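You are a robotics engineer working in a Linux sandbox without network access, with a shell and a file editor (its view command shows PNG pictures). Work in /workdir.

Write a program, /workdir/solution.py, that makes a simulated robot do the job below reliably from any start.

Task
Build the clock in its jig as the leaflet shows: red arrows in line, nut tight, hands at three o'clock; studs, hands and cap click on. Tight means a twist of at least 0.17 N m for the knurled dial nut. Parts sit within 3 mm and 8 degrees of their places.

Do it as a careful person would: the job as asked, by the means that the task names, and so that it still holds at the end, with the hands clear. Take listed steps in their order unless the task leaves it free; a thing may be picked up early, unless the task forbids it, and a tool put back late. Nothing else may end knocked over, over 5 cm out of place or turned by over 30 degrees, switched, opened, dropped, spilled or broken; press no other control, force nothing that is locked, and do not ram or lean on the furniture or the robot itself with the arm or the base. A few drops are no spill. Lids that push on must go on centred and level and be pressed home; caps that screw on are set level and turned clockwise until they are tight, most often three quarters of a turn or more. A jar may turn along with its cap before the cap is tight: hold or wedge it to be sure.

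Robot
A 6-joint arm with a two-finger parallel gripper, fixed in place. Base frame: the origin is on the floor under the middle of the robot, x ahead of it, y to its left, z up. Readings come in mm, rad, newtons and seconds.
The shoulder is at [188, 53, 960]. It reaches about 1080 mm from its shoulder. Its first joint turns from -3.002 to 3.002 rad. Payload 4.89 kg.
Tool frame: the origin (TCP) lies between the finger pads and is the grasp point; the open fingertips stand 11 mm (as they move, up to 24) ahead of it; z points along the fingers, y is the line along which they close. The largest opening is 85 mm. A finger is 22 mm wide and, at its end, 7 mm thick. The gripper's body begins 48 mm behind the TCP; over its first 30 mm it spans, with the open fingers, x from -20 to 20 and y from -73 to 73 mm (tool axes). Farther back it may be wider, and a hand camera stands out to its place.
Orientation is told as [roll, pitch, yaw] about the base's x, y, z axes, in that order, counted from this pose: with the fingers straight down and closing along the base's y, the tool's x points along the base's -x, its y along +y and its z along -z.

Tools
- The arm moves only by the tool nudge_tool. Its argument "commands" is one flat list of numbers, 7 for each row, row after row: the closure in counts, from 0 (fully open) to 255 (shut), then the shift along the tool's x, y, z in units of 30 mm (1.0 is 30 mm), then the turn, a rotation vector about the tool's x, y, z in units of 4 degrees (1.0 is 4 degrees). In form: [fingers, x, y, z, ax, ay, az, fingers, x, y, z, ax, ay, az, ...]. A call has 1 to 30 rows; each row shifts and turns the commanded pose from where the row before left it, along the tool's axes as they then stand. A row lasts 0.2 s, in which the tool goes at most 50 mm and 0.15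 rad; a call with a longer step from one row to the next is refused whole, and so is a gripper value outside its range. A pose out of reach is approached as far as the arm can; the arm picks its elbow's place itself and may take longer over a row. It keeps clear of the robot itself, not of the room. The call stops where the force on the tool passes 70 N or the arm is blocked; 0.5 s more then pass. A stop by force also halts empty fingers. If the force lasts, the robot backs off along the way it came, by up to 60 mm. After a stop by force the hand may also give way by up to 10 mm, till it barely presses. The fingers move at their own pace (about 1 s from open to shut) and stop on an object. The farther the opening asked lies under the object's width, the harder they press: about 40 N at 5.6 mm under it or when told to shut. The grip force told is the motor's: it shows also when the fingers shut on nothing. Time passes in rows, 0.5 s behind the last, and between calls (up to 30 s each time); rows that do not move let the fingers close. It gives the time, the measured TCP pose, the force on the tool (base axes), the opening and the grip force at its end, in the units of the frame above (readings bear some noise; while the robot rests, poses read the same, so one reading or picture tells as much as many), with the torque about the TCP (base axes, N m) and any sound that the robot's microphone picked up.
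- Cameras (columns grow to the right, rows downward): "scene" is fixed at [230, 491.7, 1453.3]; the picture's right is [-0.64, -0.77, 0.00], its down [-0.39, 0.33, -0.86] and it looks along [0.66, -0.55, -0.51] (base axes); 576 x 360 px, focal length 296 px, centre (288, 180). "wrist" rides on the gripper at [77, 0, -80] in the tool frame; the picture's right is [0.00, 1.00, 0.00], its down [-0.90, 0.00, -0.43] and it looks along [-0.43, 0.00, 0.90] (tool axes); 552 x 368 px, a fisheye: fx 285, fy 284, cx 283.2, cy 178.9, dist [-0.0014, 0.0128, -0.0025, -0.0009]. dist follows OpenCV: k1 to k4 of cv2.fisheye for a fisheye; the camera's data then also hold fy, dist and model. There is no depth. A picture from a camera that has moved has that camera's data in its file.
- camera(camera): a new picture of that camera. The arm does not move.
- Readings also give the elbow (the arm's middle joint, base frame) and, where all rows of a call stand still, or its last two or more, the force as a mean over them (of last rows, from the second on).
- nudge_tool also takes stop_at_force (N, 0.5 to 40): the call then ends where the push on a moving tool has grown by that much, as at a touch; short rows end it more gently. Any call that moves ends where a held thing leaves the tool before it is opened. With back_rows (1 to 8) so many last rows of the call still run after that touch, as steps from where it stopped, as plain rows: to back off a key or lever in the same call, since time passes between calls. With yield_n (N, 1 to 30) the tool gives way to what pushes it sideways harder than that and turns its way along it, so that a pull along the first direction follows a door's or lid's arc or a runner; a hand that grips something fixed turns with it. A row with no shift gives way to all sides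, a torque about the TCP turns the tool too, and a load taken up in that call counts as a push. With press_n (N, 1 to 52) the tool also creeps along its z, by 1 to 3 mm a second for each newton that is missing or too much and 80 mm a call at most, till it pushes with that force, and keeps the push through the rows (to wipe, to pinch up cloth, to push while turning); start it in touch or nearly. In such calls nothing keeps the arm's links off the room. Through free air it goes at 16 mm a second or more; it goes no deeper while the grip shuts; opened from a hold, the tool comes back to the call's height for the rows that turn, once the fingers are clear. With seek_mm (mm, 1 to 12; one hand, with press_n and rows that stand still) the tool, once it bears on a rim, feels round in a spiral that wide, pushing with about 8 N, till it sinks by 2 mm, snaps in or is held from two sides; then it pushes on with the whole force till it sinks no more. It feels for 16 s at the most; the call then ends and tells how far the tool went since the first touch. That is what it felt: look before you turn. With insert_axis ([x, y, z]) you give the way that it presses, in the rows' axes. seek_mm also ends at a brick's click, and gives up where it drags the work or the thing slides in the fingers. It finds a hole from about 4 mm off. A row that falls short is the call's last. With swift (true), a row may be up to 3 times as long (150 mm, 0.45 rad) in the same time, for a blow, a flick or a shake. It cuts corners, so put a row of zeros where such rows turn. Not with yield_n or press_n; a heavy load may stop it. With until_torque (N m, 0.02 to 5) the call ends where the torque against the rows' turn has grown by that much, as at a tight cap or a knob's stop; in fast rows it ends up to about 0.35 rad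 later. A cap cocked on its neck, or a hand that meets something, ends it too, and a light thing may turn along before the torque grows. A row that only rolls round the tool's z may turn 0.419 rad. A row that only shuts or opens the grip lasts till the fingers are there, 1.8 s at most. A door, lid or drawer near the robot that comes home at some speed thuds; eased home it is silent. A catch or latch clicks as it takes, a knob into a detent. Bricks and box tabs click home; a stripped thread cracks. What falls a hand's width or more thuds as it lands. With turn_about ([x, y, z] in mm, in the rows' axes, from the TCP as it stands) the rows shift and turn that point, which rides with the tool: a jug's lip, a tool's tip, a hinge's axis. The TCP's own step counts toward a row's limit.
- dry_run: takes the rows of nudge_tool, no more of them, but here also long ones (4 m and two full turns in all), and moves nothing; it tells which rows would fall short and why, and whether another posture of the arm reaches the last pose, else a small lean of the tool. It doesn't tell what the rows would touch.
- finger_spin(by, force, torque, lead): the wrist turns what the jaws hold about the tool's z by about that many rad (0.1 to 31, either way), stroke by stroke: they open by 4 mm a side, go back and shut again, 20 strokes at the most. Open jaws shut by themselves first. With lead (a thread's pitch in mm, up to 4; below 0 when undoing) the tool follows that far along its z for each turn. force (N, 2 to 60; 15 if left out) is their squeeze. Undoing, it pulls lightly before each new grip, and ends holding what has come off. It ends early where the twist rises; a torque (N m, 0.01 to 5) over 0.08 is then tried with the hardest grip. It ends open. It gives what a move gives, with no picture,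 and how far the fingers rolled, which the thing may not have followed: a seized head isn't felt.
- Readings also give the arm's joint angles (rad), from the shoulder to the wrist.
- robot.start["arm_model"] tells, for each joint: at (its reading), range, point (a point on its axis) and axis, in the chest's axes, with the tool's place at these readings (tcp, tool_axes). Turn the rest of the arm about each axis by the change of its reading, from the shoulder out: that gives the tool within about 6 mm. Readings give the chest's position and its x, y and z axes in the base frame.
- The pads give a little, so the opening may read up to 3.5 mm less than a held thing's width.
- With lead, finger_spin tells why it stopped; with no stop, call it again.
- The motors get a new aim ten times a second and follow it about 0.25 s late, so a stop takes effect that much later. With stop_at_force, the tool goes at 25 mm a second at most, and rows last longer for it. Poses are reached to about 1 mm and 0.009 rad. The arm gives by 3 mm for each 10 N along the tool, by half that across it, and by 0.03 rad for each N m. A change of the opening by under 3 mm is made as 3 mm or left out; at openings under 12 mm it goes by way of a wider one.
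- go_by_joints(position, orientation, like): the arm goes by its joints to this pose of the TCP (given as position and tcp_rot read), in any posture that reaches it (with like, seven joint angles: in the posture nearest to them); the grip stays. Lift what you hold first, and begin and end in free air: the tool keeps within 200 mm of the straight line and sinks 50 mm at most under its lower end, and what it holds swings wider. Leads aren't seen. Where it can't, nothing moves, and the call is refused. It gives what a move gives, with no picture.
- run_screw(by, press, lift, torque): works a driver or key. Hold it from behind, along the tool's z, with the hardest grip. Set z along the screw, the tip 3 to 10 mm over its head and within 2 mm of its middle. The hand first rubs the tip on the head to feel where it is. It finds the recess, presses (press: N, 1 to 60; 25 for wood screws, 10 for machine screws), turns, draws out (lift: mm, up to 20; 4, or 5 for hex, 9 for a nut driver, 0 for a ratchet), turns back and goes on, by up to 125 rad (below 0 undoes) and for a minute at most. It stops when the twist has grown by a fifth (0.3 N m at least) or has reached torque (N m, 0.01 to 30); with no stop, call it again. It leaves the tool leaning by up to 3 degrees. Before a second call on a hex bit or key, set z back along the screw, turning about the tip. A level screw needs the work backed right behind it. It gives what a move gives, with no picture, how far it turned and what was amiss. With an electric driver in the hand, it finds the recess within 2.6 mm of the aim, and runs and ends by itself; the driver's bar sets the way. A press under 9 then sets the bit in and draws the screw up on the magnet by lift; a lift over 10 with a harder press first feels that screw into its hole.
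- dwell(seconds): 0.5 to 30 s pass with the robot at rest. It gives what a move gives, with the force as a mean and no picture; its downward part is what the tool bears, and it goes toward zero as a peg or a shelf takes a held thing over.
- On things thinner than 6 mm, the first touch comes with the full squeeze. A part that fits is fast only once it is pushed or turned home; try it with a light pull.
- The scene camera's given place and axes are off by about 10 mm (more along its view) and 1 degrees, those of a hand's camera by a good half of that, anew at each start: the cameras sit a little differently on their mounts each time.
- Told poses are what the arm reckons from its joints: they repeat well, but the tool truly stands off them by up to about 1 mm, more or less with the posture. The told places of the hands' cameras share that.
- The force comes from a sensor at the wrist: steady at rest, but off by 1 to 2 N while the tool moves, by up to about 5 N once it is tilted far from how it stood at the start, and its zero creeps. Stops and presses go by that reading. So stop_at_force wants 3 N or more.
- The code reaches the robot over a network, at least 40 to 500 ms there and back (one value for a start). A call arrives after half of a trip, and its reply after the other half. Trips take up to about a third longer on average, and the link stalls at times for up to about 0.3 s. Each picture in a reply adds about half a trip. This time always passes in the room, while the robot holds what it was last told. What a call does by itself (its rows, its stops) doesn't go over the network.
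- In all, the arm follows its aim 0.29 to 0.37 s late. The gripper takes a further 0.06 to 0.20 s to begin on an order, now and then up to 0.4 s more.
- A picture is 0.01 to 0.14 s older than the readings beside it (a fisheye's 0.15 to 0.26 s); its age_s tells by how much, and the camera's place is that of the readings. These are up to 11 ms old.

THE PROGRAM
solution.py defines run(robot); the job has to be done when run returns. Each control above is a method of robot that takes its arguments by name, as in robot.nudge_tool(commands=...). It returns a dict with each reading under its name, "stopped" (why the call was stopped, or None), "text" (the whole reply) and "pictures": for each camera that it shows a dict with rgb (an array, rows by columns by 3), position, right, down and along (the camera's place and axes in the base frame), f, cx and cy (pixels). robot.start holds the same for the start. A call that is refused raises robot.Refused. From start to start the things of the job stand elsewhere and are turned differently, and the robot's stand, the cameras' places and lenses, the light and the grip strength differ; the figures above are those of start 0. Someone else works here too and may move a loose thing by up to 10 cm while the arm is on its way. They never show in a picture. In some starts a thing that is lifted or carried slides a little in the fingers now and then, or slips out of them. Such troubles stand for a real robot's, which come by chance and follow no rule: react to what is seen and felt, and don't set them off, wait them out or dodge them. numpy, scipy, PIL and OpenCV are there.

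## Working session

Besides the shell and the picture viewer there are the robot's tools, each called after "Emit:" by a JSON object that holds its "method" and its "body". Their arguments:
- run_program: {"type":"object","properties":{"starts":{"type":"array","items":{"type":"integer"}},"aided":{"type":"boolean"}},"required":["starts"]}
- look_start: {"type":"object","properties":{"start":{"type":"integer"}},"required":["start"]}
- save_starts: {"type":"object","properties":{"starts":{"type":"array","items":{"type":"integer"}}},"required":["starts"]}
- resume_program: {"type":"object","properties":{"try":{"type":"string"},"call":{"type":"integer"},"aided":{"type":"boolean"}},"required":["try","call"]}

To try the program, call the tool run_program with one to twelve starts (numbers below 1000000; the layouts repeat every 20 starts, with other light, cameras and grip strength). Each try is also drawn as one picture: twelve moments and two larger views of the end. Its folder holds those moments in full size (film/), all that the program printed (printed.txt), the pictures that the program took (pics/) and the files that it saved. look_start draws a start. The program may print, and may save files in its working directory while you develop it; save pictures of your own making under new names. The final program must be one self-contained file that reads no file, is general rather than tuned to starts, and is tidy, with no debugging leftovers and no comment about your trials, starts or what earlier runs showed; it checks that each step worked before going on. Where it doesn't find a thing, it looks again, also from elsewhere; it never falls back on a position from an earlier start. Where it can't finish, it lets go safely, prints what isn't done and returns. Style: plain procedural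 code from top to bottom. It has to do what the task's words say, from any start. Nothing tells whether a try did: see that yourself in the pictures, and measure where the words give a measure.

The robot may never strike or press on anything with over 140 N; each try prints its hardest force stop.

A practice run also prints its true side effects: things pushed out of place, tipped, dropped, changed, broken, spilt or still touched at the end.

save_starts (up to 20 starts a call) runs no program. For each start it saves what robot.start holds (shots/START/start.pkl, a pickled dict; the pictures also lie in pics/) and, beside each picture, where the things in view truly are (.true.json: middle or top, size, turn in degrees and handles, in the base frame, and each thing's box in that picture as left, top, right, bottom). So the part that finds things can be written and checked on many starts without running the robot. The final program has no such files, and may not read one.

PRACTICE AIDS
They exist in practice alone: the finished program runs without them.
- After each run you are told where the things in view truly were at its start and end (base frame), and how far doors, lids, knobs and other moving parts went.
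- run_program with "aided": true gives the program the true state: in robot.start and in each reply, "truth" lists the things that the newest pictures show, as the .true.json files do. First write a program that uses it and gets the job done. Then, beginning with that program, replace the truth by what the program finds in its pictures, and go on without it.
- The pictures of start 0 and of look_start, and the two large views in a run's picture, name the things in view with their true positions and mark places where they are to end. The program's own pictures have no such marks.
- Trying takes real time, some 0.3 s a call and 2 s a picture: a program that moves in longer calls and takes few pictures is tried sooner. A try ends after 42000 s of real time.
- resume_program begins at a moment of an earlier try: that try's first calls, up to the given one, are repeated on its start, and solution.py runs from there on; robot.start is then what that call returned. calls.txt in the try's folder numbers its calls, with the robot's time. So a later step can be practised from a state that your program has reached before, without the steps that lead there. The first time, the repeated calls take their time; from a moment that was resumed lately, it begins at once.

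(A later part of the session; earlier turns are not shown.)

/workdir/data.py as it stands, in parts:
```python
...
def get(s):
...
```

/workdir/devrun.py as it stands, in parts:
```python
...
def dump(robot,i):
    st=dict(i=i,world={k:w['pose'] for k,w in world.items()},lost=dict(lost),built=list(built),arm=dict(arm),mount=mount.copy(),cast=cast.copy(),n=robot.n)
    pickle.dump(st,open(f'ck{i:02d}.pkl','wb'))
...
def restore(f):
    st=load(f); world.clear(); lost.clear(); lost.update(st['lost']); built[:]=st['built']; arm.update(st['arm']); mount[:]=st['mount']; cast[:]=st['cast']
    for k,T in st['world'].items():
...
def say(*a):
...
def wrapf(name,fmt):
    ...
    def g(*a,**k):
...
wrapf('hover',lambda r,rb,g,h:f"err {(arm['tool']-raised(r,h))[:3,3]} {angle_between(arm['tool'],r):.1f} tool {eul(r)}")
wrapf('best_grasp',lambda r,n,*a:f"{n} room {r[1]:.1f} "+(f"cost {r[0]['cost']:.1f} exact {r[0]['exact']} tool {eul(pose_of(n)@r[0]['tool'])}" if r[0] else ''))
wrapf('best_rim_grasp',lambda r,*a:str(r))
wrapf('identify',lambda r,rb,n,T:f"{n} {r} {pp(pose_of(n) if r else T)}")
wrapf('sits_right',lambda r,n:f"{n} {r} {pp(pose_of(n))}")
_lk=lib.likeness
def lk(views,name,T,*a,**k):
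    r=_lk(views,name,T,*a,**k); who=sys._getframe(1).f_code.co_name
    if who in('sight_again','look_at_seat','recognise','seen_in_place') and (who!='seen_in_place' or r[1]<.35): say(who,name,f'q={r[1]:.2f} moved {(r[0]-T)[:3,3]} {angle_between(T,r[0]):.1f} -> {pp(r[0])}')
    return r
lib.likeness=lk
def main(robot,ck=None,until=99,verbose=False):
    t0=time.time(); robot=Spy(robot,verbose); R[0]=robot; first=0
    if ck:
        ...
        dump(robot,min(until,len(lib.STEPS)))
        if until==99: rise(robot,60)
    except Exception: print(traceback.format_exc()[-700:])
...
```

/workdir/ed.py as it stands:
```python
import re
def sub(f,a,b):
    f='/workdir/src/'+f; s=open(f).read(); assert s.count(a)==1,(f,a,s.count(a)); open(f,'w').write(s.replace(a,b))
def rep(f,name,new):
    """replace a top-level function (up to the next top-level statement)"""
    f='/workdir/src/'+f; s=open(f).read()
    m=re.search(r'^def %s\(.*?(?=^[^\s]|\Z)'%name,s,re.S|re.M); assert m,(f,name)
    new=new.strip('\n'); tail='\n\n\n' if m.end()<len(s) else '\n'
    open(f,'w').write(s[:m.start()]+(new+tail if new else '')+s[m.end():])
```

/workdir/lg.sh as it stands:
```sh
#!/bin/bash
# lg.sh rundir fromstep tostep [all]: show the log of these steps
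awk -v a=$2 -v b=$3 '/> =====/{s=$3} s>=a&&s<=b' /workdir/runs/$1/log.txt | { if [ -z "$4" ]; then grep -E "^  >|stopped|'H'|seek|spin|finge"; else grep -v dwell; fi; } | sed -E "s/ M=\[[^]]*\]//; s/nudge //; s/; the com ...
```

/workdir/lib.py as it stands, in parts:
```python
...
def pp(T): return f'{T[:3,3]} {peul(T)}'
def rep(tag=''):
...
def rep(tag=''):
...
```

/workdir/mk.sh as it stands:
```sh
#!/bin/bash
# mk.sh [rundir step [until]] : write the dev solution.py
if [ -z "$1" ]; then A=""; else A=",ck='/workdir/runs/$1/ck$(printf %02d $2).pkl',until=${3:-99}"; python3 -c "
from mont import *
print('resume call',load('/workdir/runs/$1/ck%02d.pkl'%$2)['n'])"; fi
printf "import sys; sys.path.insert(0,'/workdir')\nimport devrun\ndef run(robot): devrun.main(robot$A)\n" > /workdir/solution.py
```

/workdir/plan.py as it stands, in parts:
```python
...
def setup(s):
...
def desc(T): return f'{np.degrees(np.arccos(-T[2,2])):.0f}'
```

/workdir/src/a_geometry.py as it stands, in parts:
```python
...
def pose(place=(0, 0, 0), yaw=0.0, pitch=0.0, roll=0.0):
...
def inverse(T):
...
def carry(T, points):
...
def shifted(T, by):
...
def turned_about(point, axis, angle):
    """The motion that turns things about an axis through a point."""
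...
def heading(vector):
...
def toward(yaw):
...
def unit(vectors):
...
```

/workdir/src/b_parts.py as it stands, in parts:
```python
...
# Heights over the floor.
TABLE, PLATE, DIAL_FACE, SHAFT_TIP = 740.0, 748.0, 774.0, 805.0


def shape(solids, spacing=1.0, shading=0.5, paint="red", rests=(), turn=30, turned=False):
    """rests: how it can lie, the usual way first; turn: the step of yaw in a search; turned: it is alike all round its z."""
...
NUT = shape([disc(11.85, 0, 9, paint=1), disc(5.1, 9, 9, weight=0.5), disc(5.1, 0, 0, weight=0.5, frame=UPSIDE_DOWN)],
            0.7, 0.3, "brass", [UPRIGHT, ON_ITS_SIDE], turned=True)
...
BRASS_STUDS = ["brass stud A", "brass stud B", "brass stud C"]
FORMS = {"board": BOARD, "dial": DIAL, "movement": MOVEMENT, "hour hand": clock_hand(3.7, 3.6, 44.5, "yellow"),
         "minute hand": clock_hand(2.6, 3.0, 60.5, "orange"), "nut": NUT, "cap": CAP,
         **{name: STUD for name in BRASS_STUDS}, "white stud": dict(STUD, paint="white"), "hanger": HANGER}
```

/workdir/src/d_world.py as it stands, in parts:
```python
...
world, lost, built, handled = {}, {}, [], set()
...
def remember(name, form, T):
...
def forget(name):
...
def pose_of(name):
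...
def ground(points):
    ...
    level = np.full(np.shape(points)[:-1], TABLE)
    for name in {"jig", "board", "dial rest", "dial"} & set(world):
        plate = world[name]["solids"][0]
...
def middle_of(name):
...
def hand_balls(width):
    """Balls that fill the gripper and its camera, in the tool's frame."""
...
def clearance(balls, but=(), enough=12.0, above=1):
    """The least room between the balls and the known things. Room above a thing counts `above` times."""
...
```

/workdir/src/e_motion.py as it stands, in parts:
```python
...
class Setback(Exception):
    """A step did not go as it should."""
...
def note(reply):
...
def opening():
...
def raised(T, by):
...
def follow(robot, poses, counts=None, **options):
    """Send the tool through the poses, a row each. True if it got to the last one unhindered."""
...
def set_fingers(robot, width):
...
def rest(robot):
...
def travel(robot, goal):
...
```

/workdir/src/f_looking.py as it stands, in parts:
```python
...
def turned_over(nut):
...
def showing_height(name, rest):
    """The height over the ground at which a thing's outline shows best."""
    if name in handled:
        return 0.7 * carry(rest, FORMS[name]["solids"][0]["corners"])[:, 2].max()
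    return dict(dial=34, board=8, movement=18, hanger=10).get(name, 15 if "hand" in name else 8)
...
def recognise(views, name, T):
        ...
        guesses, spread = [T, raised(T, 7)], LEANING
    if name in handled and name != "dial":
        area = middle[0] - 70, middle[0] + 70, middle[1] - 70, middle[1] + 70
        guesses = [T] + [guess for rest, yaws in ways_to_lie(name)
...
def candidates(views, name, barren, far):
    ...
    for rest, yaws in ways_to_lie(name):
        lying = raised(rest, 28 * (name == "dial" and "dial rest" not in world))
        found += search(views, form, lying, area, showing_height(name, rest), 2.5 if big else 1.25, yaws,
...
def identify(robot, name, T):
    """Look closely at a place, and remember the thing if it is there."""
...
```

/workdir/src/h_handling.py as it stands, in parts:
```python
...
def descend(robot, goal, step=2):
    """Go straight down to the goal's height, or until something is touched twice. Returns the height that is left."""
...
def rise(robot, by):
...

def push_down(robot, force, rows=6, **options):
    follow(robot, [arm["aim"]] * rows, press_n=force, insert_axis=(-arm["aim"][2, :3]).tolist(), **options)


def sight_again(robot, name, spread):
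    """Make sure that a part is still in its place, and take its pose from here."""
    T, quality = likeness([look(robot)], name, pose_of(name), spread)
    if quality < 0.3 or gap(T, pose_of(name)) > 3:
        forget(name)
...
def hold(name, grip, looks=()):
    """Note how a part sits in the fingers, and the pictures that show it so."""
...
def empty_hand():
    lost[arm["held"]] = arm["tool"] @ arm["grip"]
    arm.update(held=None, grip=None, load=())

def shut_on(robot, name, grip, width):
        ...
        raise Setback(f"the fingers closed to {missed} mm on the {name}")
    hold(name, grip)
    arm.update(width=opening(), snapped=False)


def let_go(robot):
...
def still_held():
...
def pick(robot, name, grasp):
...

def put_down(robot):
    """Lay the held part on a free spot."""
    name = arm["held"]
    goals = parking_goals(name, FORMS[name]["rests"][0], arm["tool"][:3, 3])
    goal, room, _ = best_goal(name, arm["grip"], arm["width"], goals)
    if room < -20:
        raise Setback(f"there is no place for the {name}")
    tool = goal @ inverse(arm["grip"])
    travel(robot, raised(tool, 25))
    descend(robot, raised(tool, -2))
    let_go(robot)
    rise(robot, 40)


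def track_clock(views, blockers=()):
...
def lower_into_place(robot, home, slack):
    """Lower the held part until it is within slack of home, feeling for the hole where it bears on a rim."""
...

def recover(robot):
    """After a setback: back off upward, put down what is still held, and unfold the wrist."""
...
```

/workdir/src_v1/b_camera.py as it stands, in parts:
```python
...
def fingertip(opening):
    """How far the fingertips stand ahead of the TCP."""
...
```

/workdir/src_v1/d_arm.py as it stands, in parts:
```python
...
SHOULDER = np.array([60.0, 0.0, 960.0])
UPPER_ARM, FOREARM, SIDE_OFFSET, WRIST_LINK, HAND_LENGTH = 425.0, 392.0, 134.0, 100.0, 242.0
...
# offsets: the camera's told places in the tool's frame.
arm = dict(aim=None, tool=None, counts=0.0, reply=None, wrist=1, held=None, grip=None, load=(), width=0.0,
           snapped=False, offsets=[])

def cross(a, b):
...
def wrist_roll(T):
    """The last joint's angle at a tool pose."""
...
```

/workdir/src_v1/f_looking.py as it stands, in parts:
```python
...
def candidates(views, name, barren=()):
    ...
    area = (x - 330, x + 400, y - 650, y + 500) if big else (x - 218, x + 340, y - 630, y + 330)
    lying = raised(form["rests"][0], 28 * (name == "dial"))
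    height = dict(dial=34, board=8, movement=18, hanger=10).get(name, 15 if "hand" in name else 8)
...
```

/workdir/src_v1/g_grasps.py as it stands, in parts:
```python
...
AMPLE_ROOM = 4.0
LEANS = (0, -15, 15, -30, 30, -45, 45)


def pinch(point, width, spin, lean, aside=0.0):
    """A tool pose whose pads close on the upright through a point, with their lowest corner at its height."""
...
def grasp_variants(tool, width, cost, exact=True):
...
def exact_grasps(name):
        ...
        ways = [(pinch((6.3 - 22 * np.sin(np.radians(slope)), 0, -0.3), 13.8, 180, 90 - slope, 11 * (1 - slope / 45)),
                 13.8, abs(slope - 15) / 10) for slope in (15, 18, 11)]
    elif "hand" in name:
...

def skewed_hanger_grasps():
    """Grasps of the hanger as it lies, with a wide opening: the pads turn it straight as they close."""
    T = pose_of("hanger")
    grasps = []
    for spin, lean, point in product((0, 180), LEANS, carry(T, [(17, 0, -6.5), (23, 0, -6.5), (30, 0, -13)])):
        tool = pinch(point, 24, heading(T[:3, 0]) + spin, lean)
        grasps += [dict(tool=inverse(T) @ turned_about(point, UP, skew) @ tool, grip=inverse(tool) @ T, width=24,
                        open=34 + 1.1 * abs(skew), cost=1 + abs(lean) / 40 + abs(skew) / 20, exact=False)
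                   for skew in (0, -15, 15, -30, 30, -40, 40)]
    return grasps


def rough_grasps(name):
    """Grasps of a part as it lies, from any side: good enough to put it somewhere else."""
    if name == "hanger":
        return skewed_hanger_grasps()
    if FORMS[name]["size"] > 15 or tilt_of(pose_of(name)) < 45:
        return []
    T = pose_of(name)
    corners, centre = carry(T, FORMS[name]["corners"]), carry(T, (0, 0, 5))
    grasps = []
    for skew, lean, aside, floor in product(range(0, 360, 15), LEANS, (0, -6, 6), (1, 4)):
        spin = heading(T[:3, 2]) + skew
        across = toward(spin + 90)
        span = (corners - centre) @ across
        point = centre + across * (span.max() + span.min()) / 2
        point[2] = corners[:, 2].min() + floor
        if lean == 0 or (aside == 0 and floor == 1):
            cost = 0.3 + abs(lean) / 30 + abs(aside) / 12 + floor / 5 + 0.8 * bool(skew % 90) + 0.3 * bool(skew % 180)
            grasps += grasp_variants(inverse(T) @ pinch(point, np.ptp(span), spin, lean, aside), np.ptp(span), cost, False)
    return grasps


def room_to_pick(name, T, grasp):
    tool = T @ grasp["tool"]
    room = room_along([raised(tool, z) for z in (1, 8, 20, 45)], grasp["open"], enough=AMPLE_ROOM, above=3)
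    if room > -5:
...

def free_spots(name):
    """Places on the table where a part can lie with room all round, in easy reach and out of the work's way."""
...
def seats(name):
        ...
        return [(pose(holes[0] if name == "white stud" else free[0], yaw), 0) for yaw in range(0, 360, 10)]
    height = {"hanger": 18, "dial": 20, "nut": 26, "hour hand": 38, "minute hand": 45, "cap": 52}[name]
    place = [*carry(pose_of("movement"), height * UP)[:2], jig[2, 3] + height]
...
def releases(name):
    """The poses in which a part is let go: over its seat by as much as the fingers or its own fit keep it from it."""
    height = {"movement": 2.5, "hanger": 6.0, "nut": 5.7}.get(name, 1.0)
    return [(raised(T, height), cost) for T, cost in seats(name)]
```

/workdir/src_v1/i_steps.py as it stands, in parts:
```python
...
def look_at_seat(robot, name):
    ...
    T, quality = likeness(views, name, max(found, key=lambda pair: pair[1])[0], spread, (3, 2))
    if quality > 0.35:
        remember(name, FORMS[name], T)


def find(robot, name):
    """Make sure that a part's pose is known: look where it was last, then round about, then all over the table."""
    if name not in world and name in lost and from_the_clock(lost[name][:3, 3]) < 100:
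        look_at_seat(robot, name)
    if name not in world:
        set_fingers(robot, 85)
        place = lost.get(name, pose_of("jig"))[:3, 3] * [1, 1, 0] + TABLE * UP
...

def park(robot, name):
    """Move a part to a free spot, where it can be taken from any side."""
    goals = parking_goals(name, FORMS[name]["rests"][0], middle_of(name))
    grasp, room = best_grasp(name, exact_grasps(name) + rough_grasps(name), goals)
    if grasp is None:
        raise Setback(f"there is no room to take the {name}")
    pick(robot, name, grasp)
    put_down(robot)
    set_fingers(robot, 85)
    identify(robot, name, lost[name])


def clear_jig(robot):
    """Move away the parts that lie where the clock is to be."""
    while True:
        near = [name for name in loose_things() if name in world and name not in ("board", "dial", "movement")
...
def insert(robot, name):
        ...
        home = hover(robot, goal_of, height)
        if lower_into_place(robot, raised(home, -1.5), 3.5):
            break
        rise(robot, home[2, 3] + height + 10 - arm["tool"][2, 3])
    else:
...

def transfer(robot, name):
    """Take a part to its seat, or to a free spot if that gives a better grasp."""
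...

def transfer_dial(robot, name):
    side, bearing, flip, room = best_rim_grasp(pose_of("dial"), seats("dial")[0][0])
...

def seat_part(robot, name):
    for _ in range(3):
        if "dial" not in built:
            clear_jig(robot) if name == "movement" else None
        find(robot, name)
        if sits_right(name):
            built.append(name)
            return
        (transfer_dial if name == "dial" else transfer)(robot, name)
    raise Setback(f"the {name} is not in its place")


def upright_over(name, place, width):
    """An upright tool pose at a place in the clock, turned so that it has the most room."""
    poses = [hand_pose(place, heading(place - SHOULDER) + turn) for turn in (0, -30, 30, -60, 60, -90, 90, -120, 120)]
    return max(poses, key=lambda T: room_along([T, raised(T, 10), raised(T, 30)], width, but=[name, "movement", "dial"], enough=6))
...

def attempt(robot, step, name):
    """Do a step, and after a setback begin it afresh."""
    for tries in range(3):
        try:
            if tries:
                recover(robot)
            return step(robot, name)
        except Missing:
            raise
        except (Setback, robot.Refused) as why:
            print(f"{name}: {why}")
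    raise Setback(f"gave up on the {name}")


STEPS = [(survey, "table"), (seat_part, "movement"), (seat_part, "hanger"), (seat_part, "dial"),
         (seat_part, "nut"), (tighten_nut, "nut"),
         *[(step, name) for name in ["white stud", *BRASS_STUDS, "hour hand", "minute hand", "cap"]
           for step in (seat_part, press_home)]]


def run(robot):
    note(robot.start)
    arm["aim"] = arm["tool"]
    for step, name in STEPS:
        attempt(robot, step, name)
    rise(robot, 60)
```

```bash
cd /workdir && python3 - <<'E'
from ed import *
sub('d_world.py','''    for name in {"jig", "board", "dial rest", "dial"} & set(world):''','''    for name in {"jig", "board", "dial", "dial rest" if "dial" in built else "dial"} & set(world):''')
sub('f_looking.py','''28 * (name == "dial" and "dial rest" not in world))''','''28 * (name == "dial"))''')
sub('f_looking.py','''    if name in handled:
        return 0.7''','''    if name in handled and name != "dial":
        return 0.7''')
# ---- grasps
sub('g_grasps.py','''abs(slope - 15) / 10) for slope in (15, 18, 11)]''','''(slope - 8) / 6) for slope in (8, 11, 14, 18)]''')
rep('g_grasps.py','skewed_hanger_grasps','''
def skewed_hanger_grasps():
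    """Grasps of the hanger as it lies, with a wide opening: the pads turn it straight as they close."""
    T = pose_of("hanger")
    points = carry(T, [(17, 0, -6.5), (23, 0, -6.5), (30, 0, -13)] if T[2, 2] > 0 else [(24, 0, 0.5), (30, 0, 0.5)])
    grasps = []
    for spin, lean, point in product((0, 180), WIDE_LEANS, points):
        tool = pinch(point, 24, heading(T[:3, 0]) + spin, lean)
        grasps += [dict(tool=inverse(T) @ turned_about(point, UP, skew) @ tool, grip=inverse(tool) @ T, width=24,
                        open=34 + 1.1 * abs(skew), cost=1 + abs(lean) / 40 + abs(skew) / 20, exact=False)
                   for skew in (0, -15, 15, -30, 30, -40, 40)]
    return grasps
''')
rep('g_grasps.py','rough_grasps','''
def rough_grasps(name):
    """Grasps of a part's main body as it lies, from any side: good enough to put it somewhere else."""
    T, form = pose_of(name), FORMS[name]
    if name == "hanger" and abs(T[2, 1]) < 0.7:
        return skewed_hanger_grasps()
    corners = carry(T, form["corners"] if form["turned"] else form["solids"][0]["corners"])
    centre = carry(T, form["solids"][0]["corners"].mean(axis=0))
    if form["turned"]:
        lying = abs(T[2, 2]) < 0.7
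        spins = [(heading(T[:3, 2]) + skew, lying * (0.8 * bool(skew % 90) + 0.3 * bool(skew % 180))) for skew in range(0, 360, 15)]
    else:
        spins = [(heading(T[:3, k]) + turn, 1.5 * (k != 1)) for k in range(3) if abs(T[2, k]) < 0.6 for turn in (90, 270)]
    grasps = []
    for (spin, extra), lean, aside, floor in product(spins, WIDE_LEANS, (0, -6, 6), (1, 4)):
        across = toward(spin + 90)
        span = (corners - centre) @ across
        point = centre + across * (span.max() + span.min()) / 2
        point[2] = corners[:, 2].min() + floor
        if lean == 0 or (aside == 0 and (floor == 1 or not form["turned"])):
            cost = 0.3 + extra + abs(lean) / 30 + abs(aside) / 12 + floor / 5
            grasps += grasp_variants(inverse(T) @ pinch(point, np.ptp(span), spin, lean, aside), np.ptp(span), cost, False)
    return grasps
''')
sub('g_grasps.py','''LEANS = (0, -15, 15, -30, 30, -45, 45)
''','''LEANS = (0, -15, 15, -30, 30, -45, 45)
WIDE_LEANS = (*LEANS, 55, 63)
''')
rep('g_grasps.py','best_grasp','''
def best_grasp(name, grasps, goals_of):
    """The grasp that leaves the most room both where the part lies and at one of its goals, and that room."""
    T = pose_of(name)
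    best, best_room, best_merit = None, -1000.0, -1000.0
    options = [(grasp["cost"] + abs(wrist_roll(T @ grasp["tool"])) / 400, grasp) for grasp in grasps]
    for cost, grasp in sorted(options, key=lambda option: option[0]):
        if AMPLE_ROOM - cost < best_merit:
            break
        room = room_to_pick(name, T, grasp)
        if room - cost > best_merit and room > -1:
            room = min(room, best_goal(name, grasp["grip"], grasp["width"], goals_of(grasp))[1])
            if room - cost > best_merit and room > -2:
                best, best_room, best_merit = grasp, room, room - cost
    return best, best_room
''')
rep('g_grasps.py','free_spots','''
def free_spots(name, near):
    """Three places on the table, with their costs, where a part can lie with room all round and in easy reach."""
    jig = pose_of("jig")
    spots, chosen = [], []
    for x, y in product(range(-150, 140, 20), range(-540, 480, 20)):
        spot = carry(jig, (x, y, TABLE - PLATE))
        distance = np.linalg.norm((spot - SHOULDER)[:2])
        if np.hypot(x, y) > 160 and 400 < distance < 800:
            ring = np.array([[*spot[:2], TABLE + z, 0.0] for z in (4, 30)])
            room = clearance(ring, ("room", "unknown", name), 120) - FORMS[name]["size"]
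            cost = max(0, 45 - room) / 5 + max(0, 90 - room) / 60 + max(0, distance - 700) / 100 + 1.5 * (y > -100)
            spots.append((cost + np.linalg.norm(spot - near) / 400, spot))
    for cost, spot in sorted(spots, key=lambda option: option[0]):
        if len(chosen) < 3 and all(np.linalg.norm(spot - other) > 70 for _, other in chosen):
            chosen.append((cost, spot))
    return [(cost - chosen[0][0], spot) for cost, spot in chosen]


def way_to_lay(name, grip, width):
    """The pose, as near to its usual rest as the hand allows, in which a part in this grip is let go on the table.

    Returns it with a cost for the angle by which the part still has to topple and the height by which it has to fall.
    """
    form = FORMS[name]
    wanted = -grip[:3, :3] @ form["rests"][0][2, :3]
    if form["turned"] and abs(form["rests"][0][2, 2]) < 0.5:
        wanted = unit(UP + [0.01, 0, 0] - grip[:3, 2] * grip[2, 2])
    pads = np.array(list(product((-11, 11), (-width / 2 - 11, width / 2 + 11), [fingertip(width)])))
    balls = np.vstack([[ball for ball in hand_balls(round(width + 6)) if ball[2] < -10], [0, 0, -HAND_LENGTH, 95]])
    axis = unit(cross(wanted, UP + [0.01, 0, 0]))
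    for angle in range(0, 180, 3):
        down = Rotation.from_rotvec(np.radians(angle) * axis).apply(wanted)
        part_depth, pad_depth = (carry(grip, form["corners"]) @ down).max(), (pads @ down).max()
        if (balls[:, :3] @ down + balls[:, 3]).max() + 2 < max(part_depth, pad_depth):
            break
    lying = pose()
    lying[:3, :3] = Rotation.align_vectors([-UP], [down @ grip[:3, :3]])[0].as_matrix()
    fall = max(0.0, pad_depth - part_depth)
    place = -carry(lying, form["middle"]) * [1, 1, 0] + (fall - carry(lying, form["corners"])[:, 2].min()) * UP
    return shifted(lying, place), angle / 8 + fall / 4
''')
rep('g_grasps.py','parking_goals','''
def parking_goals(name, grip, width, spots):
    """Poses on the free spots for a part in this grip, with their costs."""
    lying = way_to_lay(name, grip, width)[0]
    return [(pose(spot, yaw) @ lying, cost) for cost, spot in spots for yaw in range(0, 360, 30)]
''')
sub('g_grasps.py','''    height = {"hanger": 18, "dial": 20,''','''    # Tightening the nut drags the dial a little clockwise.
    twelve += 1.5 * (name == "dial")
    height = {"hanger": 18, "dial": 20,''')
sub('g_grasps.py','''    height = {"movement": 2.5, "hanger": 6.0, "nut": 5.7}.get(name, 1.0)''','''    height = {"movement": 2.5, "hanger": 6.0, "nut": NUT_ON_THREAD}.get(name, 1.0)''')
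sub('b_parts.py','''TABLE, PLATE, DIAL_FACE, SHAFT_TIP = 740.0, 748.0, 774.0, 805.0
''','''TABLE, PLATE, DIAL_FACE, SHAFT_TIP = 740.0, 748.0, 774.0, 805.0
# How high over the dial the nut rests on its thread before it is turned.
NUT_ON_THREAD = 5.7
''')
# ---- handling
rep('h_handling.py','push_down','''
def push_down(robot, force, rows=6, **options):
    """Press straight down with a force, and then ease off."""
    down = (-arm["aim"][2, :3]).tolist()
    follow(robot, [arm["aim"]] * rows, press_n=force, insert_axis=down, **options)
    if still_held():
        follow(robot, [arm["aim"]] * 6, press_n=3, insert_axis=down)
''')
sub('h_handling.py','''    hold(name, grip)
    arm.update(width=opening(), snapped=False)''','''    hold(name, grip)
    handled.add(name)
    arm.update(width=opening(), snapped=False)''')
sub('h_handling.py','''    arm.update(held=None, grip=None, load=())''','''    arm.update(held=None, grip=None, load=(), width=-1.0)''')
sub('d_arm.py','''width=0.0,
           snapped=False, offsets=[])''','''width=-1.0,
           snapped=False, looks=[], offsets=[])''')
rep('h_handling.py','put_down','''
def put_down(robot):
    """Lay the held part on a free spot."""
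    name = arm["held"]
    goals = parking_goals(name, arm["grip"], arm["width"], free_spots(name, arm["tool"][:3, 3]))
    goal, room, _ = best_goal(name, arm["grip"], arm["width"], goals)
    if room < -20:
        raise Setback(f"there is no place for the {name}")
    tool = goal @ inverse(arm["grip"])
    travel(robot, raised(tool, 25))
    descend(robot, raised(tool, -2))
    let_go(robot)
    rise(robot, 40)
''')
sub('h_handling.py','''def recover(robot):''','''def feel_for_hole(robot, home, slack):
    """Lower a held stud. Where its peg bears on the dial, lift it and try a little aside: dragging it would twist it."""
    along, across = unit(home[:3, 2] * [1, 1, 0]), unit(home[:3, 1] * [1, 1, 0])
    for a, b in ((0, 0), (1, 0), (-1, 0), (0, 1), (0, -1), (2, 0), (-2, 0), (1, 1), (-1, -1), (1, -1), (-1, 1)):
        if a or b:
            rise(robot, 3)
            place = home[:3, 3] + 1.1 * (a * along + b * across)
            go(robot, shifted(arm["aim"], np.round(place - arm["tool"][:3, 3]) * [1, 1, 0]))
        if descend(robot, home, 1) <= slack or arm["snapped"] or not still_held():
            return still_held()
    return False


def recover(robot):''')
# ---- steps
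rep('i_steps.py','park','''
def park(robot, name):
    """Move a part to a free spot, where it can be taken from any side, and turn it toward its usual rest."""
    spots = free_spots(name, middle_of(name))
    grasps = [dict(grasp, cost=grasp["cost"] + way_to_lay(name, grasp["grip"], grasp["width"])[1])
              for grasp in exact_grasps(name) + rough_grasps(name) if (pose_of(name) @ grasp["tool"])[2, 2] < -0.2]
    grasp, _ = best_grasp(name, grasps, lambda grasp: parking_goals(name, grasp["grip"], grasp["width"], spots))
    if grasp is None:
        forget(name)
        raise Setback(f"there is no room to take the {name}")
    pick(robot, name, grasp)
    put_down(robot)
    set_fingers(robot, 85)
    identify(robot, name, lost[name])
''')
rep('i_steps.py','clear_jig','''
def clear_jig(robot, but):
    """Move away the small parts that lie where the clock is to be."""
    for _ in range(12):
        near = [name for name in loose_things() if name in world and name not in ("board", "dial", "movement", but)
                and from_the_clock(middle_of(name)) < 105 + FORMS[name]["size"]]
        if not near:
            return
        name = max(near, key=lambda other: middle_of(other)[2])
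        park(robot, name)
        find(robot, name)
    raise Setback("the jig is not clear")
''')
sub('i_steps.py','''        if lower_into_place(robot, raised(home, -1.5), 3.5):
            break
''','''        if (feel_for_hole if "stud" in name else lower_into_place)(robot, raised(home, -1.5), 3.5):
            break
        if not still_held():
            raise Setback(f"the {name} has slipped out")
''')
rep('i_steps.py','transfer','''
def transfer(robot, name, least_room):
    """Take a part to its seat, or to a free spot if it needs a better grasp."""
    goals = releases(name)
    grasp, room = best_grasp(name, exact_grasps(name), lambda grasp: goals)
    if grasp is None or room < least_room:
        park(robot, name)
    else:
        pick(robot, name, grasp)
        insert(robot, name)
''')
sub('i_steps.py','def transfer_dial(robot, name):','def transfer_dial(robot):')
rep('i_steps.py','seat_part','''
def seat_part(robot, name):
    for rounds in range(7):
        if "dial" not in built:
            clear_jig(robot, name)
        find(robot, name)
        if sits_right(name):
            built.append(name)
            return
        if name == "dial":
            transfer_dial(robot)
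        else:
            transfer(robot, name, 1.5 if rounds == 0 else -2)
    raise Setback(f"the {name} is not in its place")
''')
sub('i_steps.py','''    if quality > 0.35:
        remember(name, FORMS[name], T)
''','''    if quality > 0.35:
        remember(name, FORMS[name], T)


def check_nut_on_thread():
    """A nut that lies upside down slides past its thread, down to the dial."""
    T = pose_of("nut")
    if from_the_clock(T[:3, 3]) < 4 and T[2, 2] > 0 and T[2, 3] < DIAL_FACE + NUT_ON_THREAD / 2:
        remember("nut", NUT, turned_over(T))
''')
sub('i_steps.py','''        find(robot, name)
        if sits_right(name):
''','''        find(robot, name)
        if name == "nut":
            check_nut_on_thread()
        if sits_right(name):
''')
sub('i_steps.py','for tries in range(3):','for tries in range(7):')
s=open('devrun.py').read()
s=s.replace("n=robot.n)","n=robot.n,handled=set(handled))").replace("cast[:]=st['cast']","cast[:]=st['cast']; handled.clear(); handled.update(st.get('handled',st['built']))")
s=s.replace("'look_at_seat','recognise','seen_in_place')","'seen_in_place')")
s=s.replace("def main(","""_rc=lib.recognise
def rc(views,name,T):
    r=_rc(views,name,T); say('recognise',name,f'q={r[1]:.2f} {pp(r[0])}'); return r
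lib.recognise=rc
wrapf('look_at_seat',lambda r,rb,n:f"{n} "+(pp(pose_of(n)) if n in world else 'none'))
wrapf('park',lambda r,rb,n:n)
def main(""").replace("wrapf('identify',lambda r,rb,n,T:f\"{n} {r} {pp(pose_of(n) if r else T)}\")\n","")
open('devrun.py','w').write(s)
E
cat data.py; cat > tplan.py <<'E'
from plan import *
import lib
for s in map(int,sys.argv[1:]):
    setup(s); built.clear(); out=f'{s}:'
    J=pose_of('jig')
    for n in ['movement','hanger','dial','nut']:
        remember(n,FORMS[n],seats(n)[0][0]); built.append(n)
    for n in ['white stud']+BRASS_STUDS:
        t=time.time(); goals=releases(n); g,room=best_grasp(n,exact_grasps(n),lambda g:goals)
        out+=f" | {n[-6:]} {room:.1f} "+(f"sl {desc(pose_of(n)@g['tool'])}" if g else '')+f' {time.time()-t:.1f}s'
        remember(n,FORMS[n],seats(n)[0][0]); built.append(n)
    print(out)
E
python3 tplan.py 60 61 62 63 64 65 66 67
```

```text
from dims import *
def truths(s):
    out=layout(s)
    for d in glob.glob(f'/workdir/runs/0[12][90]_start{60+s%20}'):
        for f in sorted(glob.glob(d+'/v*.pkl')):
            for t in load(f)['truth'] or []:
                if not any(t['name']==o['name'] and (t['name']!='hour stud' or np.linalg.norm(np.subtract(t['centre'],o['centre']))<5) for o in out): out.append(t)
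    return out
def get(s):
    d=glob.glob(f'/workdir/runs/0[12][90]_start{s}')[0]
    st=load(d+'/state.pkl'); mount[:]=st['mount']; cast[:]=st['cast']
    V={k:[loadv(f) for f in sorted(glob.glob(d+f'/v*{k}.pkl'))] for k in ('over','cal','sur')}
    for k in V:
        for v in V[k]: v.pop('free',None)
    return st,V
def mosaic(views,area,level,cell):
    x0,x1,y0,y1=area
    P=np.stack(np.meshgrid(np.arange(x1,x0,-cell),np.arange(y1,y0,-cell),[level],indexing='ij'),-1)[:,:,0]
    best=np.zeros(P.shape[:2]); out=np.zeros((*P.shape[:2],3),np.uint8)
    for v in views:
        r=eye_of(v)-P; d=np.linalg.norm(r,axis=-1); px=project(v,P)
        w=(r[...,2]/d)**4*(300/d)**3*sample(free_pixels(v),px)
        m=w>best; out[m]=sample(v['rgb'],px)[m]; best=np.maximum(best,w)
    return out
def true_pose(t):
    c=np.array(t['centre'],float); n=t['name']; y=t['yaw']
    if 'stud' in n: return pose(c-3.2*toward(y),y,90)
    if 'dial nut' in n: return pose([*c[:2],740])
    if 'cap' in n: return pose([*c[:2],740])
    if 'movement' in n: return pose([*c[:2],740],y+90)
    if n=='poured dial': return pose([*c[:2],768],y+90)
    if 'hanger' in n:
        T=pose((0,0,0),y+90,-t['tilt']); T[:3,3]=c-T[:3,:3]@[20,0,-7.75]; return T
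    if 'board' in n:
        T=pose((0,0,0),y+90); T[:3,3]=c-T[:3,:3]@[-10,-25,0]; T[2,3]=748; return T
    if 'short' in n:
        T=pose((0,0,0),y); T[:3,3]=c-T[:3,:3]@[18.75,0,0]; T[2,3]=756; return T
    if 'long' in n:
        T=pose((0,0,0),y+90); T[:3,3]=c-T[:3,:3]@[26.75,0,0]; T[2,3]=756; return T
    return pose(c,y)
def tp(s,key): return [true_pose(t) for t in truths(s) if key in t['name']]
KEY={'board':'board','dial':'poured','movement':'movement','hour hand':'short','minute hand':'long','nut':'dial nut','cap':'cap','white stud':'twelve','hanger':'hanger'}
def cases(pattern):
    for d in sorted(glob.glob('/workdir/runs/'+pattern)):
        st=load(d+'/state.pkl'); s=int(d.split('start')[-1]); mount[:]=st['mount']; cast[:]=st['cast']; world.clear()
        for k,T in st['world'].items():
            if k!='unknown': remember(k,dict(FORMS,jig=JIG,room=ROOM,leaflet=LEAFLET)[k],T)
        for name,T0,T1,q,calls in st['out']:
            yield s,name,T0,T1,q,[loadv(glob.glob(f'{d}/v{c:04d}*')[0]) for c in calls]
60: | e stud -1000.0  0.0s | stud A -1000.0  0.0s | stud B 1.6 sl 8 0.1s | stud C 1.6 sl 8 0.0s
61: | e stud 1.8 sl 11 0.1s | stud A -1000.0  0.0s | stud B 1.6 sl 8 0.1s | stud C 1.6 sl 8 0.1s
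62: | e stud -1000.0  0.0s | stud A -1000.0  0.0s | stud B 1.6 sl 8 0.1s | stud C 1.6 sl 8 0.1s
63: | e stud 1.8 sl 11 0.1s | stud A -1000.0  0.0s | stud B 1.6 sl 8 0.1s | stud C -1000.0  0.0s
64: | e stud 4.0 sl 11 0.1s | stud A 1.6 sl 8 0.0s | stud B 1.6 sl 8 0.1s | stud C 1.6 sl 8 0.1s
65: | e stud 4.0 sl 11 0.1s | stud A 1.6 sl 8 0.1s | stud B 1.6 sl 8 0.1s | stud C 1.6 sl 8 0.1s
66: | e stud -1000.0  0.0s | stud A -1000.0  0.0s | stud B -1000.0  0.0s | stud C 1.6 sl 8 0.0s
67: | e stud 1.8 sl 11 0.1s | stud A -1000.0  0.0s | stud B -1000.0  0.0s | stud C -0.2 sl 8 0.1s
```

```bash
cd /workdir && python3 - <<'E'
from ed import *
rep('i_steps.py','attempt','''
def attempt(robot, step, name):
    """Do a step, and after a setback begin it afresh."""
    for tries in range(8):
        try:
            if tries:
                recover(robot)
            return step(robot, name)
        except Missing:
            raise
        except (Setback, robot.Refused) as why:
            print(f"{name}: {why}")
    raise Setback(f"the {name} keeps failing")


def withdraw(robot):
    """Let go of what is still held, on the table if that can be done, and take the hand up and away."""
    try:
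        recover(robot)
    except (Setback, robot.Refused):
        if arm["held"]:
            descend(robot, pose((0, 0, TABLE)), 4)
            let_go(robot)
    go(robot, raised(arm["aim"], np.clip(1000 - arm["aim"][2, 3], 1, 150)), stop_at_force=15)
''')
rep('i_steps.py','run','''
def run(robot):
    note(robot.start)
    arm["aim"] = arm["tool"]
    for number, (step, name) in enumerate(STEPS):
        try:
            attempt(robot, step, name)
        except Setback as why:
            left = dict.fromkeys(part for _, part in STEPS[max(number, 1):])
            print(f"Stopped, as {why}. Not done: {', '.join(left)}.")
            break
    else:
        print("The clock is built.")
    withdraw(robot)
''')
s=open('devrun.py').read().replace("if until==99: rise(robot,60)","if until==99: withdraw(robot)")
open('devrun.py','w').write(s)
E
cat > build.py <<'E'
"""concatenate src into the single file"""
import glob,sys
head='''"""Builds the clock in its jig: movement, hanger, dial, nut, studs, hands and cap.

The wrist camera finds each part by matching its edges to a model of its shape. The arm's moves are
checked against what has been seen, parts are seated by feel, and each step is checked before the next.
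"""

'''
body=head+'\n\n'.join(open(f).read().strip('\n')+'\n' for f in sorted(glob.glob('/workdir/src/[a-z]_*.py')))
open(sys.argv[1] if len(sys.argv)>1 else '/workdir/solution.py','w').write(body)
E
python3 build.py final.py && python3 -c "import final" && python3 -m pyflakes final.py 2>&1 | head; ./mk.sh
```

```text
python3.13: No module named pyflakes
```

Emit:
{"method": "run_program", "body": {"starts": [121,123,126,127], "aided": true}}

```text
start 121: the program ran to its end; ended at 1472 s after 659 calls; force stops 0; side effects: none; picture: runs/026_start121/film.png
truly, at the start (base frame, mm): clock movement middle [760.0, -593.0, 768.0], turned -70.0 degrees; clock hanger middle [541.0, -78.0, 745.0], turned -89.0 degrees; poured dial middle [607.0, 122.0, 771.0], turned -35.0 degrees; knurled dial nut middle [485.0, -372.0, 744.0], turned -44.0 degrees; twelve stud middle [596.0, -408.0, 747.0], turned -139.0 degrees; hour stud middle [705.0, -100.0, 755.0], turned -102.0 degrees; hour stud middle [805.0, -453.0, 747.0], turned 22.0 degrees; hour stud middle [575.0, -354.0, 747.0], turned 137.0 degrees; short hour hand middle [711.0, -385.0, 759.0], turned -89.0 degrees; long minute hand middle [721.0, -461.0, 759.0], turned -89.0 degrees; centre cap middle [796.0, -331.0, 745.0], turned -49.0 degrees
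truly, at the end (base frame, mm): poured dial middle [660.0, -100.0, 771.0], turned -90.0 degrees; knurled dial nut middle [660.0, -100.0, 778.0], turned -17.0 degrees; twelve stud middle [730.0, -100.0, 777.0], turned -70.0 degrees; hour stud middle [659.0, -30.0, 777.0], turned 101.0 degrees; hour stud middle [590.0, -101.0, 777.0], turned -130.0 degrees; hour stud middle [660.0, -170.0, 777.0], turned -121.0 degrees; short hour hand middle [660.0, -119.0, 789.0], turned -90.0 degrees; long minute hand middle [687.0, -100.0, 796.0], turned -90.0 degrees; centre cap middle [660.0, -100.0, 805.0], turned -48.0 degrees; clock leaflet middle [976.0, -102.0, 873.0], turned -86.0 degrees; dial rest middle [607.0, 122.0, 754.0], turned -60.0 degrees; clock parts board middle [701.0, -391.0, 753.0], turned -89.0 degrees
calls 659 wall 1003

start 123: the program ran to its end; ended at 1592 s after 754 calls; force stops 0; side effects: none; picture: runs/026_start123/film.png
truly, at the start (base frame, mm): clock movement middle [611.0, -612.0, 768.0], turned 122.0 degrees; clock hanger middle [846.0, -298.0, 745.0], turned -26.0 degrees; poured dial middle [750.0, 60.0, 771.0], turned -30.0 degrees; knurled dial nut middle [647.0, -378.0, 744.0], turned -80.0 degrees; twelve stud middle [823.0, -370.0, 747.0], turned 134.0 degrees; hour stud middle [601.0, -166.0, 747.0], turned -52.0 degrees; hour stud middle [691.0, -640.0, 747.0], turned -17.0 degrees; short hour hand middle [815.0, -507.0, 759.0], turned -81.0 degrees; long minute hand middle [835.0, -581.0, 759.0], turned -81.0 degrees; centre cap middle [579.0, -376.0, 746.0], turned 46.0 degrees
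truly, at the end (base frame, mm): clock movement middle [710.0, -200.0, 776.0], turned -90.0 degrees; clock hanger middle [742.0, -199.0, 767.0], turned -90.0 degrees; poured dial middle [750.0, 60.0, 771.0], turned -30.0 degrees; knurled dial nut middle [647.0, -378.0, 744.0], turned -80.0 degrees; twelve stud middle [823.0, -370.0, 747.0], turned 134.0 degrees; short hour hand middle [815.0, -507.0, 759.0], turned -81.0 degrees; long minute hand middle [835.0, -581.0, 759.0], turned -81.0 degrees; clock leaflet middle [1026.0, -296.0, 873.0], turned -86.0 degrees; clock parts board middle [806.0, -515.0, 753.0], turned -81.0 degrees
hanger: the hanger does not go into its place
hanger: the hanger does not go into its place
hanger: there is no room to take the hanger
hanger: there is no room to take the hanger
hanger: there is no room to take the hanger
hanger: there is no room to take the hanger
hanger: there is no room to take the hanger
hanger: there is no room to take the hanger
Traceback (most recent call last):
  File "/workdir/devrun.py", line 48, in main
    dump(robot,i); robot.tag=f'_{i:02d}'; say('=====',i,step.__name__,name,round(time.time()-t0)); lib.attempt(robot,step,name)
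                                                                                                   ~~~~~~~~~~~^^^^^^^^^^^^^^^^^
  File "/workdir/src/i_steps.py", line 267, in attempt
    raise Setback(f"the {name} keeps failing")
lib.Setback: the hanger keeps failing

calls 754 wall 1168

start 126: the program ran to its end; ended at 4229 s after 1751 calls; force stops 0; side effects: none; picture: runs/026_start126/film.png
truly, at the start (base frame, mm): clock movement middle [796.0, -300.0, 768.0], turned -67.0 degrees; clock hanger middle [839.0, -387.0, 753.0], turned -174.0 degrees; poured dial middle [685.0, 58.0, 771.0], turned -81.0 degrees; knurled dial nut middle [603.0, -209.0, 744.0], turned -109.0 degrees; hour stud middle [836.0, -172.0, 755.0], turned 147.0 degrees; hour stud middle [733.0, -311.0, 747.0], turned 127.0 degrees; short hour hand middle [799.0, -452.0, 759.0], turned -91.0 degrees; centre cap middle [632.0, -314.0, 746.0], turned -31.0 degrees; clock parts board middle [789.0, -458.0, 753.0], turned -91.0 degrees
truly, at the end (base frame, mm): poured dial middle [760.0, -150.0, 771.0], turned -90.0 degrees; hour stud middle [670.0, 310.0, 747.0], turned -87.0 degrees; dial rest middle [684.0, 58.0, 754.0], turned -106.0 degrees
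white stud: the white stud is no longer where it was
white stud: the arm was stopped on its way (stopped in row 10: the held thing left the tool; the commanded pose is now the measured one)
brass stud A: the brass stud A is not in its place
brass stud A: the brass stud A is not in its place
brass stud A: the brass stud A is not in its place
brass stud A: the brass stud A is not in its place
brass stud A: the brass stud A is not in its place
brass stud A: the brass stud A is not in its place
brass stud A: the arm was stopped as it rose (stopped in row 5: the held thing left the tool; the commanded pose is now the measured one)
brass stud A: the brass stud A is not in its place
Traceback (most recent call last):
  File "/workdir/devrun.py", line 48, in main
    dump(robot,i); robot.tag=f'_{i:02d}'; say('=====',i,step.__name__,name,round(time.time()-t0)); lib.attempt(robot,step,name)
                                                                                                   ~~~~~~~~~~~^^^^^^^^^^^^^^^^^
  File "/workdir/src/i_steps.py", line 267, in attempt
    raise Setback(f"the {name} keeps failing")
lib.Setback: the brass stud A keeps failing

calls 1751 wall 2134

start 127: the program ran to its end; ended at 1486 s after 719 calls; force stops 0; side effects: none; picture: runs/026_start127/film.png
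truly, at the start (base frame, mm): clock movement middle [654.0, -523.0, 768.0], turned 28.0 degrees; clock hanger middle [699.0, -126.0, 760.0], turned 7.0 degrees; poured dial middle [716.0, 87.0, 771.0], turned -84.0 degrees; knurled dial nut middle [653.0, -328.0, 744.0], turned -168.0 degrees; twelve stud middle [722.0, -354.0, 747.0], turned 148.0 degrees; hour stud middle [793.0, -216.0, 755.0], turned -122.0 degrees; hour stud middle [658.0, -211.0, 755.0], turned 123.0 degrees; hour stud middle [676.0, -318.0, 747.0], turned 127.0 degrees; short hour hand middle [803.0, -505.0, 759.0], turned -74.0 degrees; long minute hand middle [832.0, -577.0, 759.0], turned -74.0 degrees; centre cap middle [516.0, -531.0, 745.0], turned 12.0 degrees
truly, at the end (base frame, mm): poured dial middle [710.0, -200.0, 771.0], turned -90.0 degrees; short hour hand middle [803.0, -505.0, 759.0], turned -74.0 degrees; long minute hand middle [832.0, -577.0, 759.0], turned -74.0 degrees; clock parts board middle [795.0, -514.0, 753.0], turned -74.0 degrees; clock leaflet middle [1014.0, -323.0, 873.0], turned -84.0 degrees
movement: the brass stud B is no longer where it was
Traceback (most recent call last):
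  File "/workdir/devrun.py", line 48, in main
    dump(robot,i); robot.tag=f'_{i:02d}'; say('=====',i,step.__name__,name,round(time.time()-t0)); lib.attempt(robot,step,name)
                                                                                                   ~~~~~~~~~~~^^^^^^^^^^^^^^^^^
  File "/workdir/src/i_steps.py", line 262, in attempt
    return step(robot, name)
  File "/workdir/src/i_steps.py", line 185, in seat_part
    find(robot, name)
    ~~~~^^^^^^^^^^^^^
  File "/workdir/src/i_steps.py", line 54, in find
    raise Missing(f"the {name} is not to be seen")
lib.Missing: the brass stud B is not to be seen

calls 719 wall 929
```

```bash
cd /workdir && ./lg.sh 026_start123 2 2 | grep -v "track_clock\|FORCE" | awk '!/check_grip/ || /q=1 /' | cut -c1-200 | head -60
```

```text
 > ===== 2 seat_part hanger 219
 > sits_right hanger False [836.42 -317.1 745.01] [0.6 -23. 64.]
 > best_grasp hanger room 4.0 cost 0.4 exact True tool [-0.7 38. -116.2]
 > sight_again hanger q=0.75 moved [0.21 0.2 -0.05] 0.0 -> [836.63 -316.9 744.96] [0.6 -23. 64.]
 > descend left -0.4
 > check_grip hanger q=1 [-21.48 0.12 15.4] [179.8 -15.7 -0.2]
 > hover err [0.15 -0.38 0.8] 0.3 tool [1.1 13.6 -179.2]
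 > descend left 27.9
#225 395.9 {'press_n': 8, 'seek_mm': 2, 'rows': 2} p=[729.6, -198.4, 802.3] F=[-2.45, 1.85, 4.3] w=24.1/40.7 ['the tool went since the first touch: [-1.9, -0.2, -15.7]', 'stopped in row 2: it sank and
 > descend left 11.6
#229 418.2 {'press_n': 8, 'seek_mm': 2, 'rows': 2} p=[728.6, -198.1, 802.2] F=[-1.97, 0.72, 7.88] w=24.1/41.1 ['the tool went since the first touch: [-0.6, 0.2, -0.1]']
 > descend left 11.9
#233 430.1 {'press_n': 8, 'seek_mm': 2, 'rows': 2} p=[729.1, -200.6, 801.9] F=[-0.15, 0.19, 7.96] w=24.1/40.9 ['the tool went since the first touch: [0.6, -3.0, -0.1]', 'stopped in row 2: it sank and 
 > check_grip hanger q=1 [-20.99 0.15 13.13] [-179. -19.1 1.1]
 > hover err [0.13 -0.28 0.57] 0.4 tool [1.6 19. -178.4]
 > descend left 21.4
#247 453.6 {'press_n': 8, 'seek_mm': 2, 'rows': 2} p=[727.4, -198.0, 801.5] F=[-2.63, 2.47, 5.65] w=24.1/40.6 ['the tool went since the first touch: [-1.3, -0.1, -9.0]', 'stopped in row 2: it sank and
 > descend left 11.8
#251 476.1 {'press_n': 8, 'seek_mm': 2, 'rows': 2} p=[726.9, -198.4, 801.1] F=[-2.11, 0.14, 8.02] w=24.1/40.6 ['the tool went since the first touch: [-0.4, -0.3, -0.4]']
 > descend left 11.4
#255 498.4 {'press_n': 8, 'seek_mm': 2, 'rows': 2} p=[726.6, -198.3, 801.0] F=[1.37, 2.54, 7.92] w=24.1/41.3 ['the tool went since the first touch: [-0.2, 0.2, 0.0]']
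 > check_grip hanger q=1 [-20.5 0.29 10.89] [-178.6 -24.1 0.9]
 > hover err [0.15 -0.24 -0.31] 0.3 tool [2.2 23.8 -178.3]
 > descend left 27.9
#272 524.1 {'press_n': 8, 'seek_mm': 2, 'rows': 2} p=[725.3, -198.5, 800.5] F=[-2.85, 2.77, 4.32] w=24.1/41.1 ['the tool went since the first touch: [-1.8, -0.2, -9.3]', 'stopped in row 2: it sank and
 > descend left 11.7
#276 546.5 {'press_n': 8, 'seek_mm': 2, 'rows': 2} p=[725.0, -198.1, 799.6] F=[-0.08, 2.16, 7.95] w=24.1/41.0 ['the tool went since the first touch: [-0.4, 0.4, -0.6]']
 > descend left 10.9
#280 568.9 {'press_n': 8, 'seek_mm': 2, 'rows': 2} p=[726.4, -197.9, 800.5] F=[0.09, 1.36, 7.53] w=24.1/41.3 ['the tool went since the first touch: [1.8, -0.4, 0.5]']
 > descend left 3.9
 > recognise hanger q=0.70 [545.9 -579.88 744.7] [0.7 -24.4 59.9]
 > sits_right hanger False [545.9 -579.88 744.7] [0.7 -24.4 59.9]
 > best_grasp hanger room 4.0 cost 0.0 exact True tool [-0.7 24.4 -120.1]
 > sight_again hanger q=0.79 moved [0.21 0.06 0.04] 0.3 -> [546.11 -579.83 744.73] [0.7 -24.4 60.2]
 > descend left -0.9
 > check_grip hanger q=1 [-19.46 0.3 18.01] [-179.8 -0.8 0.1]
 > hover err [-0.56 0.4 -0.28] 0.4 tool [0.5 -0.2 -179.9]
 > descend left 32.9
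#330 669.1 {'press_n': 8, 'seek_mm': 2, 'rows': 2} p=[734.0, -198.7, 810.7] F=[-1.25, 0.65, 5.69] w=24.1/40.9 ['the tool went since the first touch: [-1.3, 0.0, -9.6]', 'stopped in row 2: it sank and 
 > descend left 21.1
#334 680.4 {'press_n': 8, 'seek_mm': 2, 'rows': 2} p=[736.3, -200.1, 802.0] F=[-0.35, 0.3, 6.4] w=24.1/41.1 ['the tool went since the first touch: [2.2, -1.0, -7.2]', 'stopped in row 2: it sank and be
 > descend left 12.5
#338 691.2 {'press_n': 8, 'seek_mm': 2, 'rows': 2} p=[739.4, -199.5, 794.7] F=[3.42, 0.32, 6.2] w=24.1/41.4 ['the tool went since the first touch: [2.3, 0.5, -6.7]', 'stopped in row 2: it sank and bea
 > check_grip hanger q=1 [-13.77 0.67 3.87] [-178.7 -31.6 -0.4]
 > hover err [-0.21 -0.76 -0.68] 0.6 tool [1.8 31.1 -179.]
 > descend left 37.1
#355 719.3 {'press_n': 8, 'seek_mm': 2, 'rows': 2} p=[721.8, -199.4, 792.1] F=[-0.97, 3.13, 4.86] w=24.1/40.6 ['the tool went since the first touch: [-3.7, 0.1, -25.7]', 'stopped in row 2: it sank and
 > check_grip hanger q=1 [-10.55 0.88 0.38] [-177.8 -38. -0.5]
 > hover err [-6.05 0.43 -2.86] 9.4 tool [2.2 28.6 -178.7]
 > descend left 33.6
#372 746.8 {'press_n': 8, 'seek_mm': 2, 'rows': 2} p=[722.7, -197.0, 804.0] F=[-0.18, 3.28, 6.39] w=24.1/41.1 ['the tool went since the first touch: [-3.2, 1.1, -11.2]', 'stopped in row 2: it sank and
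 > descend left 1.6
 > recognise hanger q=0.70 [544.8 -582.25 744.59] [0.7 -24.4 58.8]
 > sits_right hanger False [544.8 -582.25 744.59] [0.7 -24.4 58.8]
 > best_grasp hanger room 4.0 cost 0.0 exact True tool [-0.7 24.4 -121.2]
 > sight_again hanger q=0.80 moved [0.3 -0.17 -0.02] 0.1 -> [545.1 -582.42 744.57] [0.7 -24.5 58.9]
 > descend left -0.8
 > check_grip hanger q=1 [-19.81 0.36 17.61] [-179.8 -0.2 0.2]
 > hover err [-0.32 -0.2 -0.34] 0.2 tool [0.6 -0.5 -179.8]
 > descend left 18.5
```

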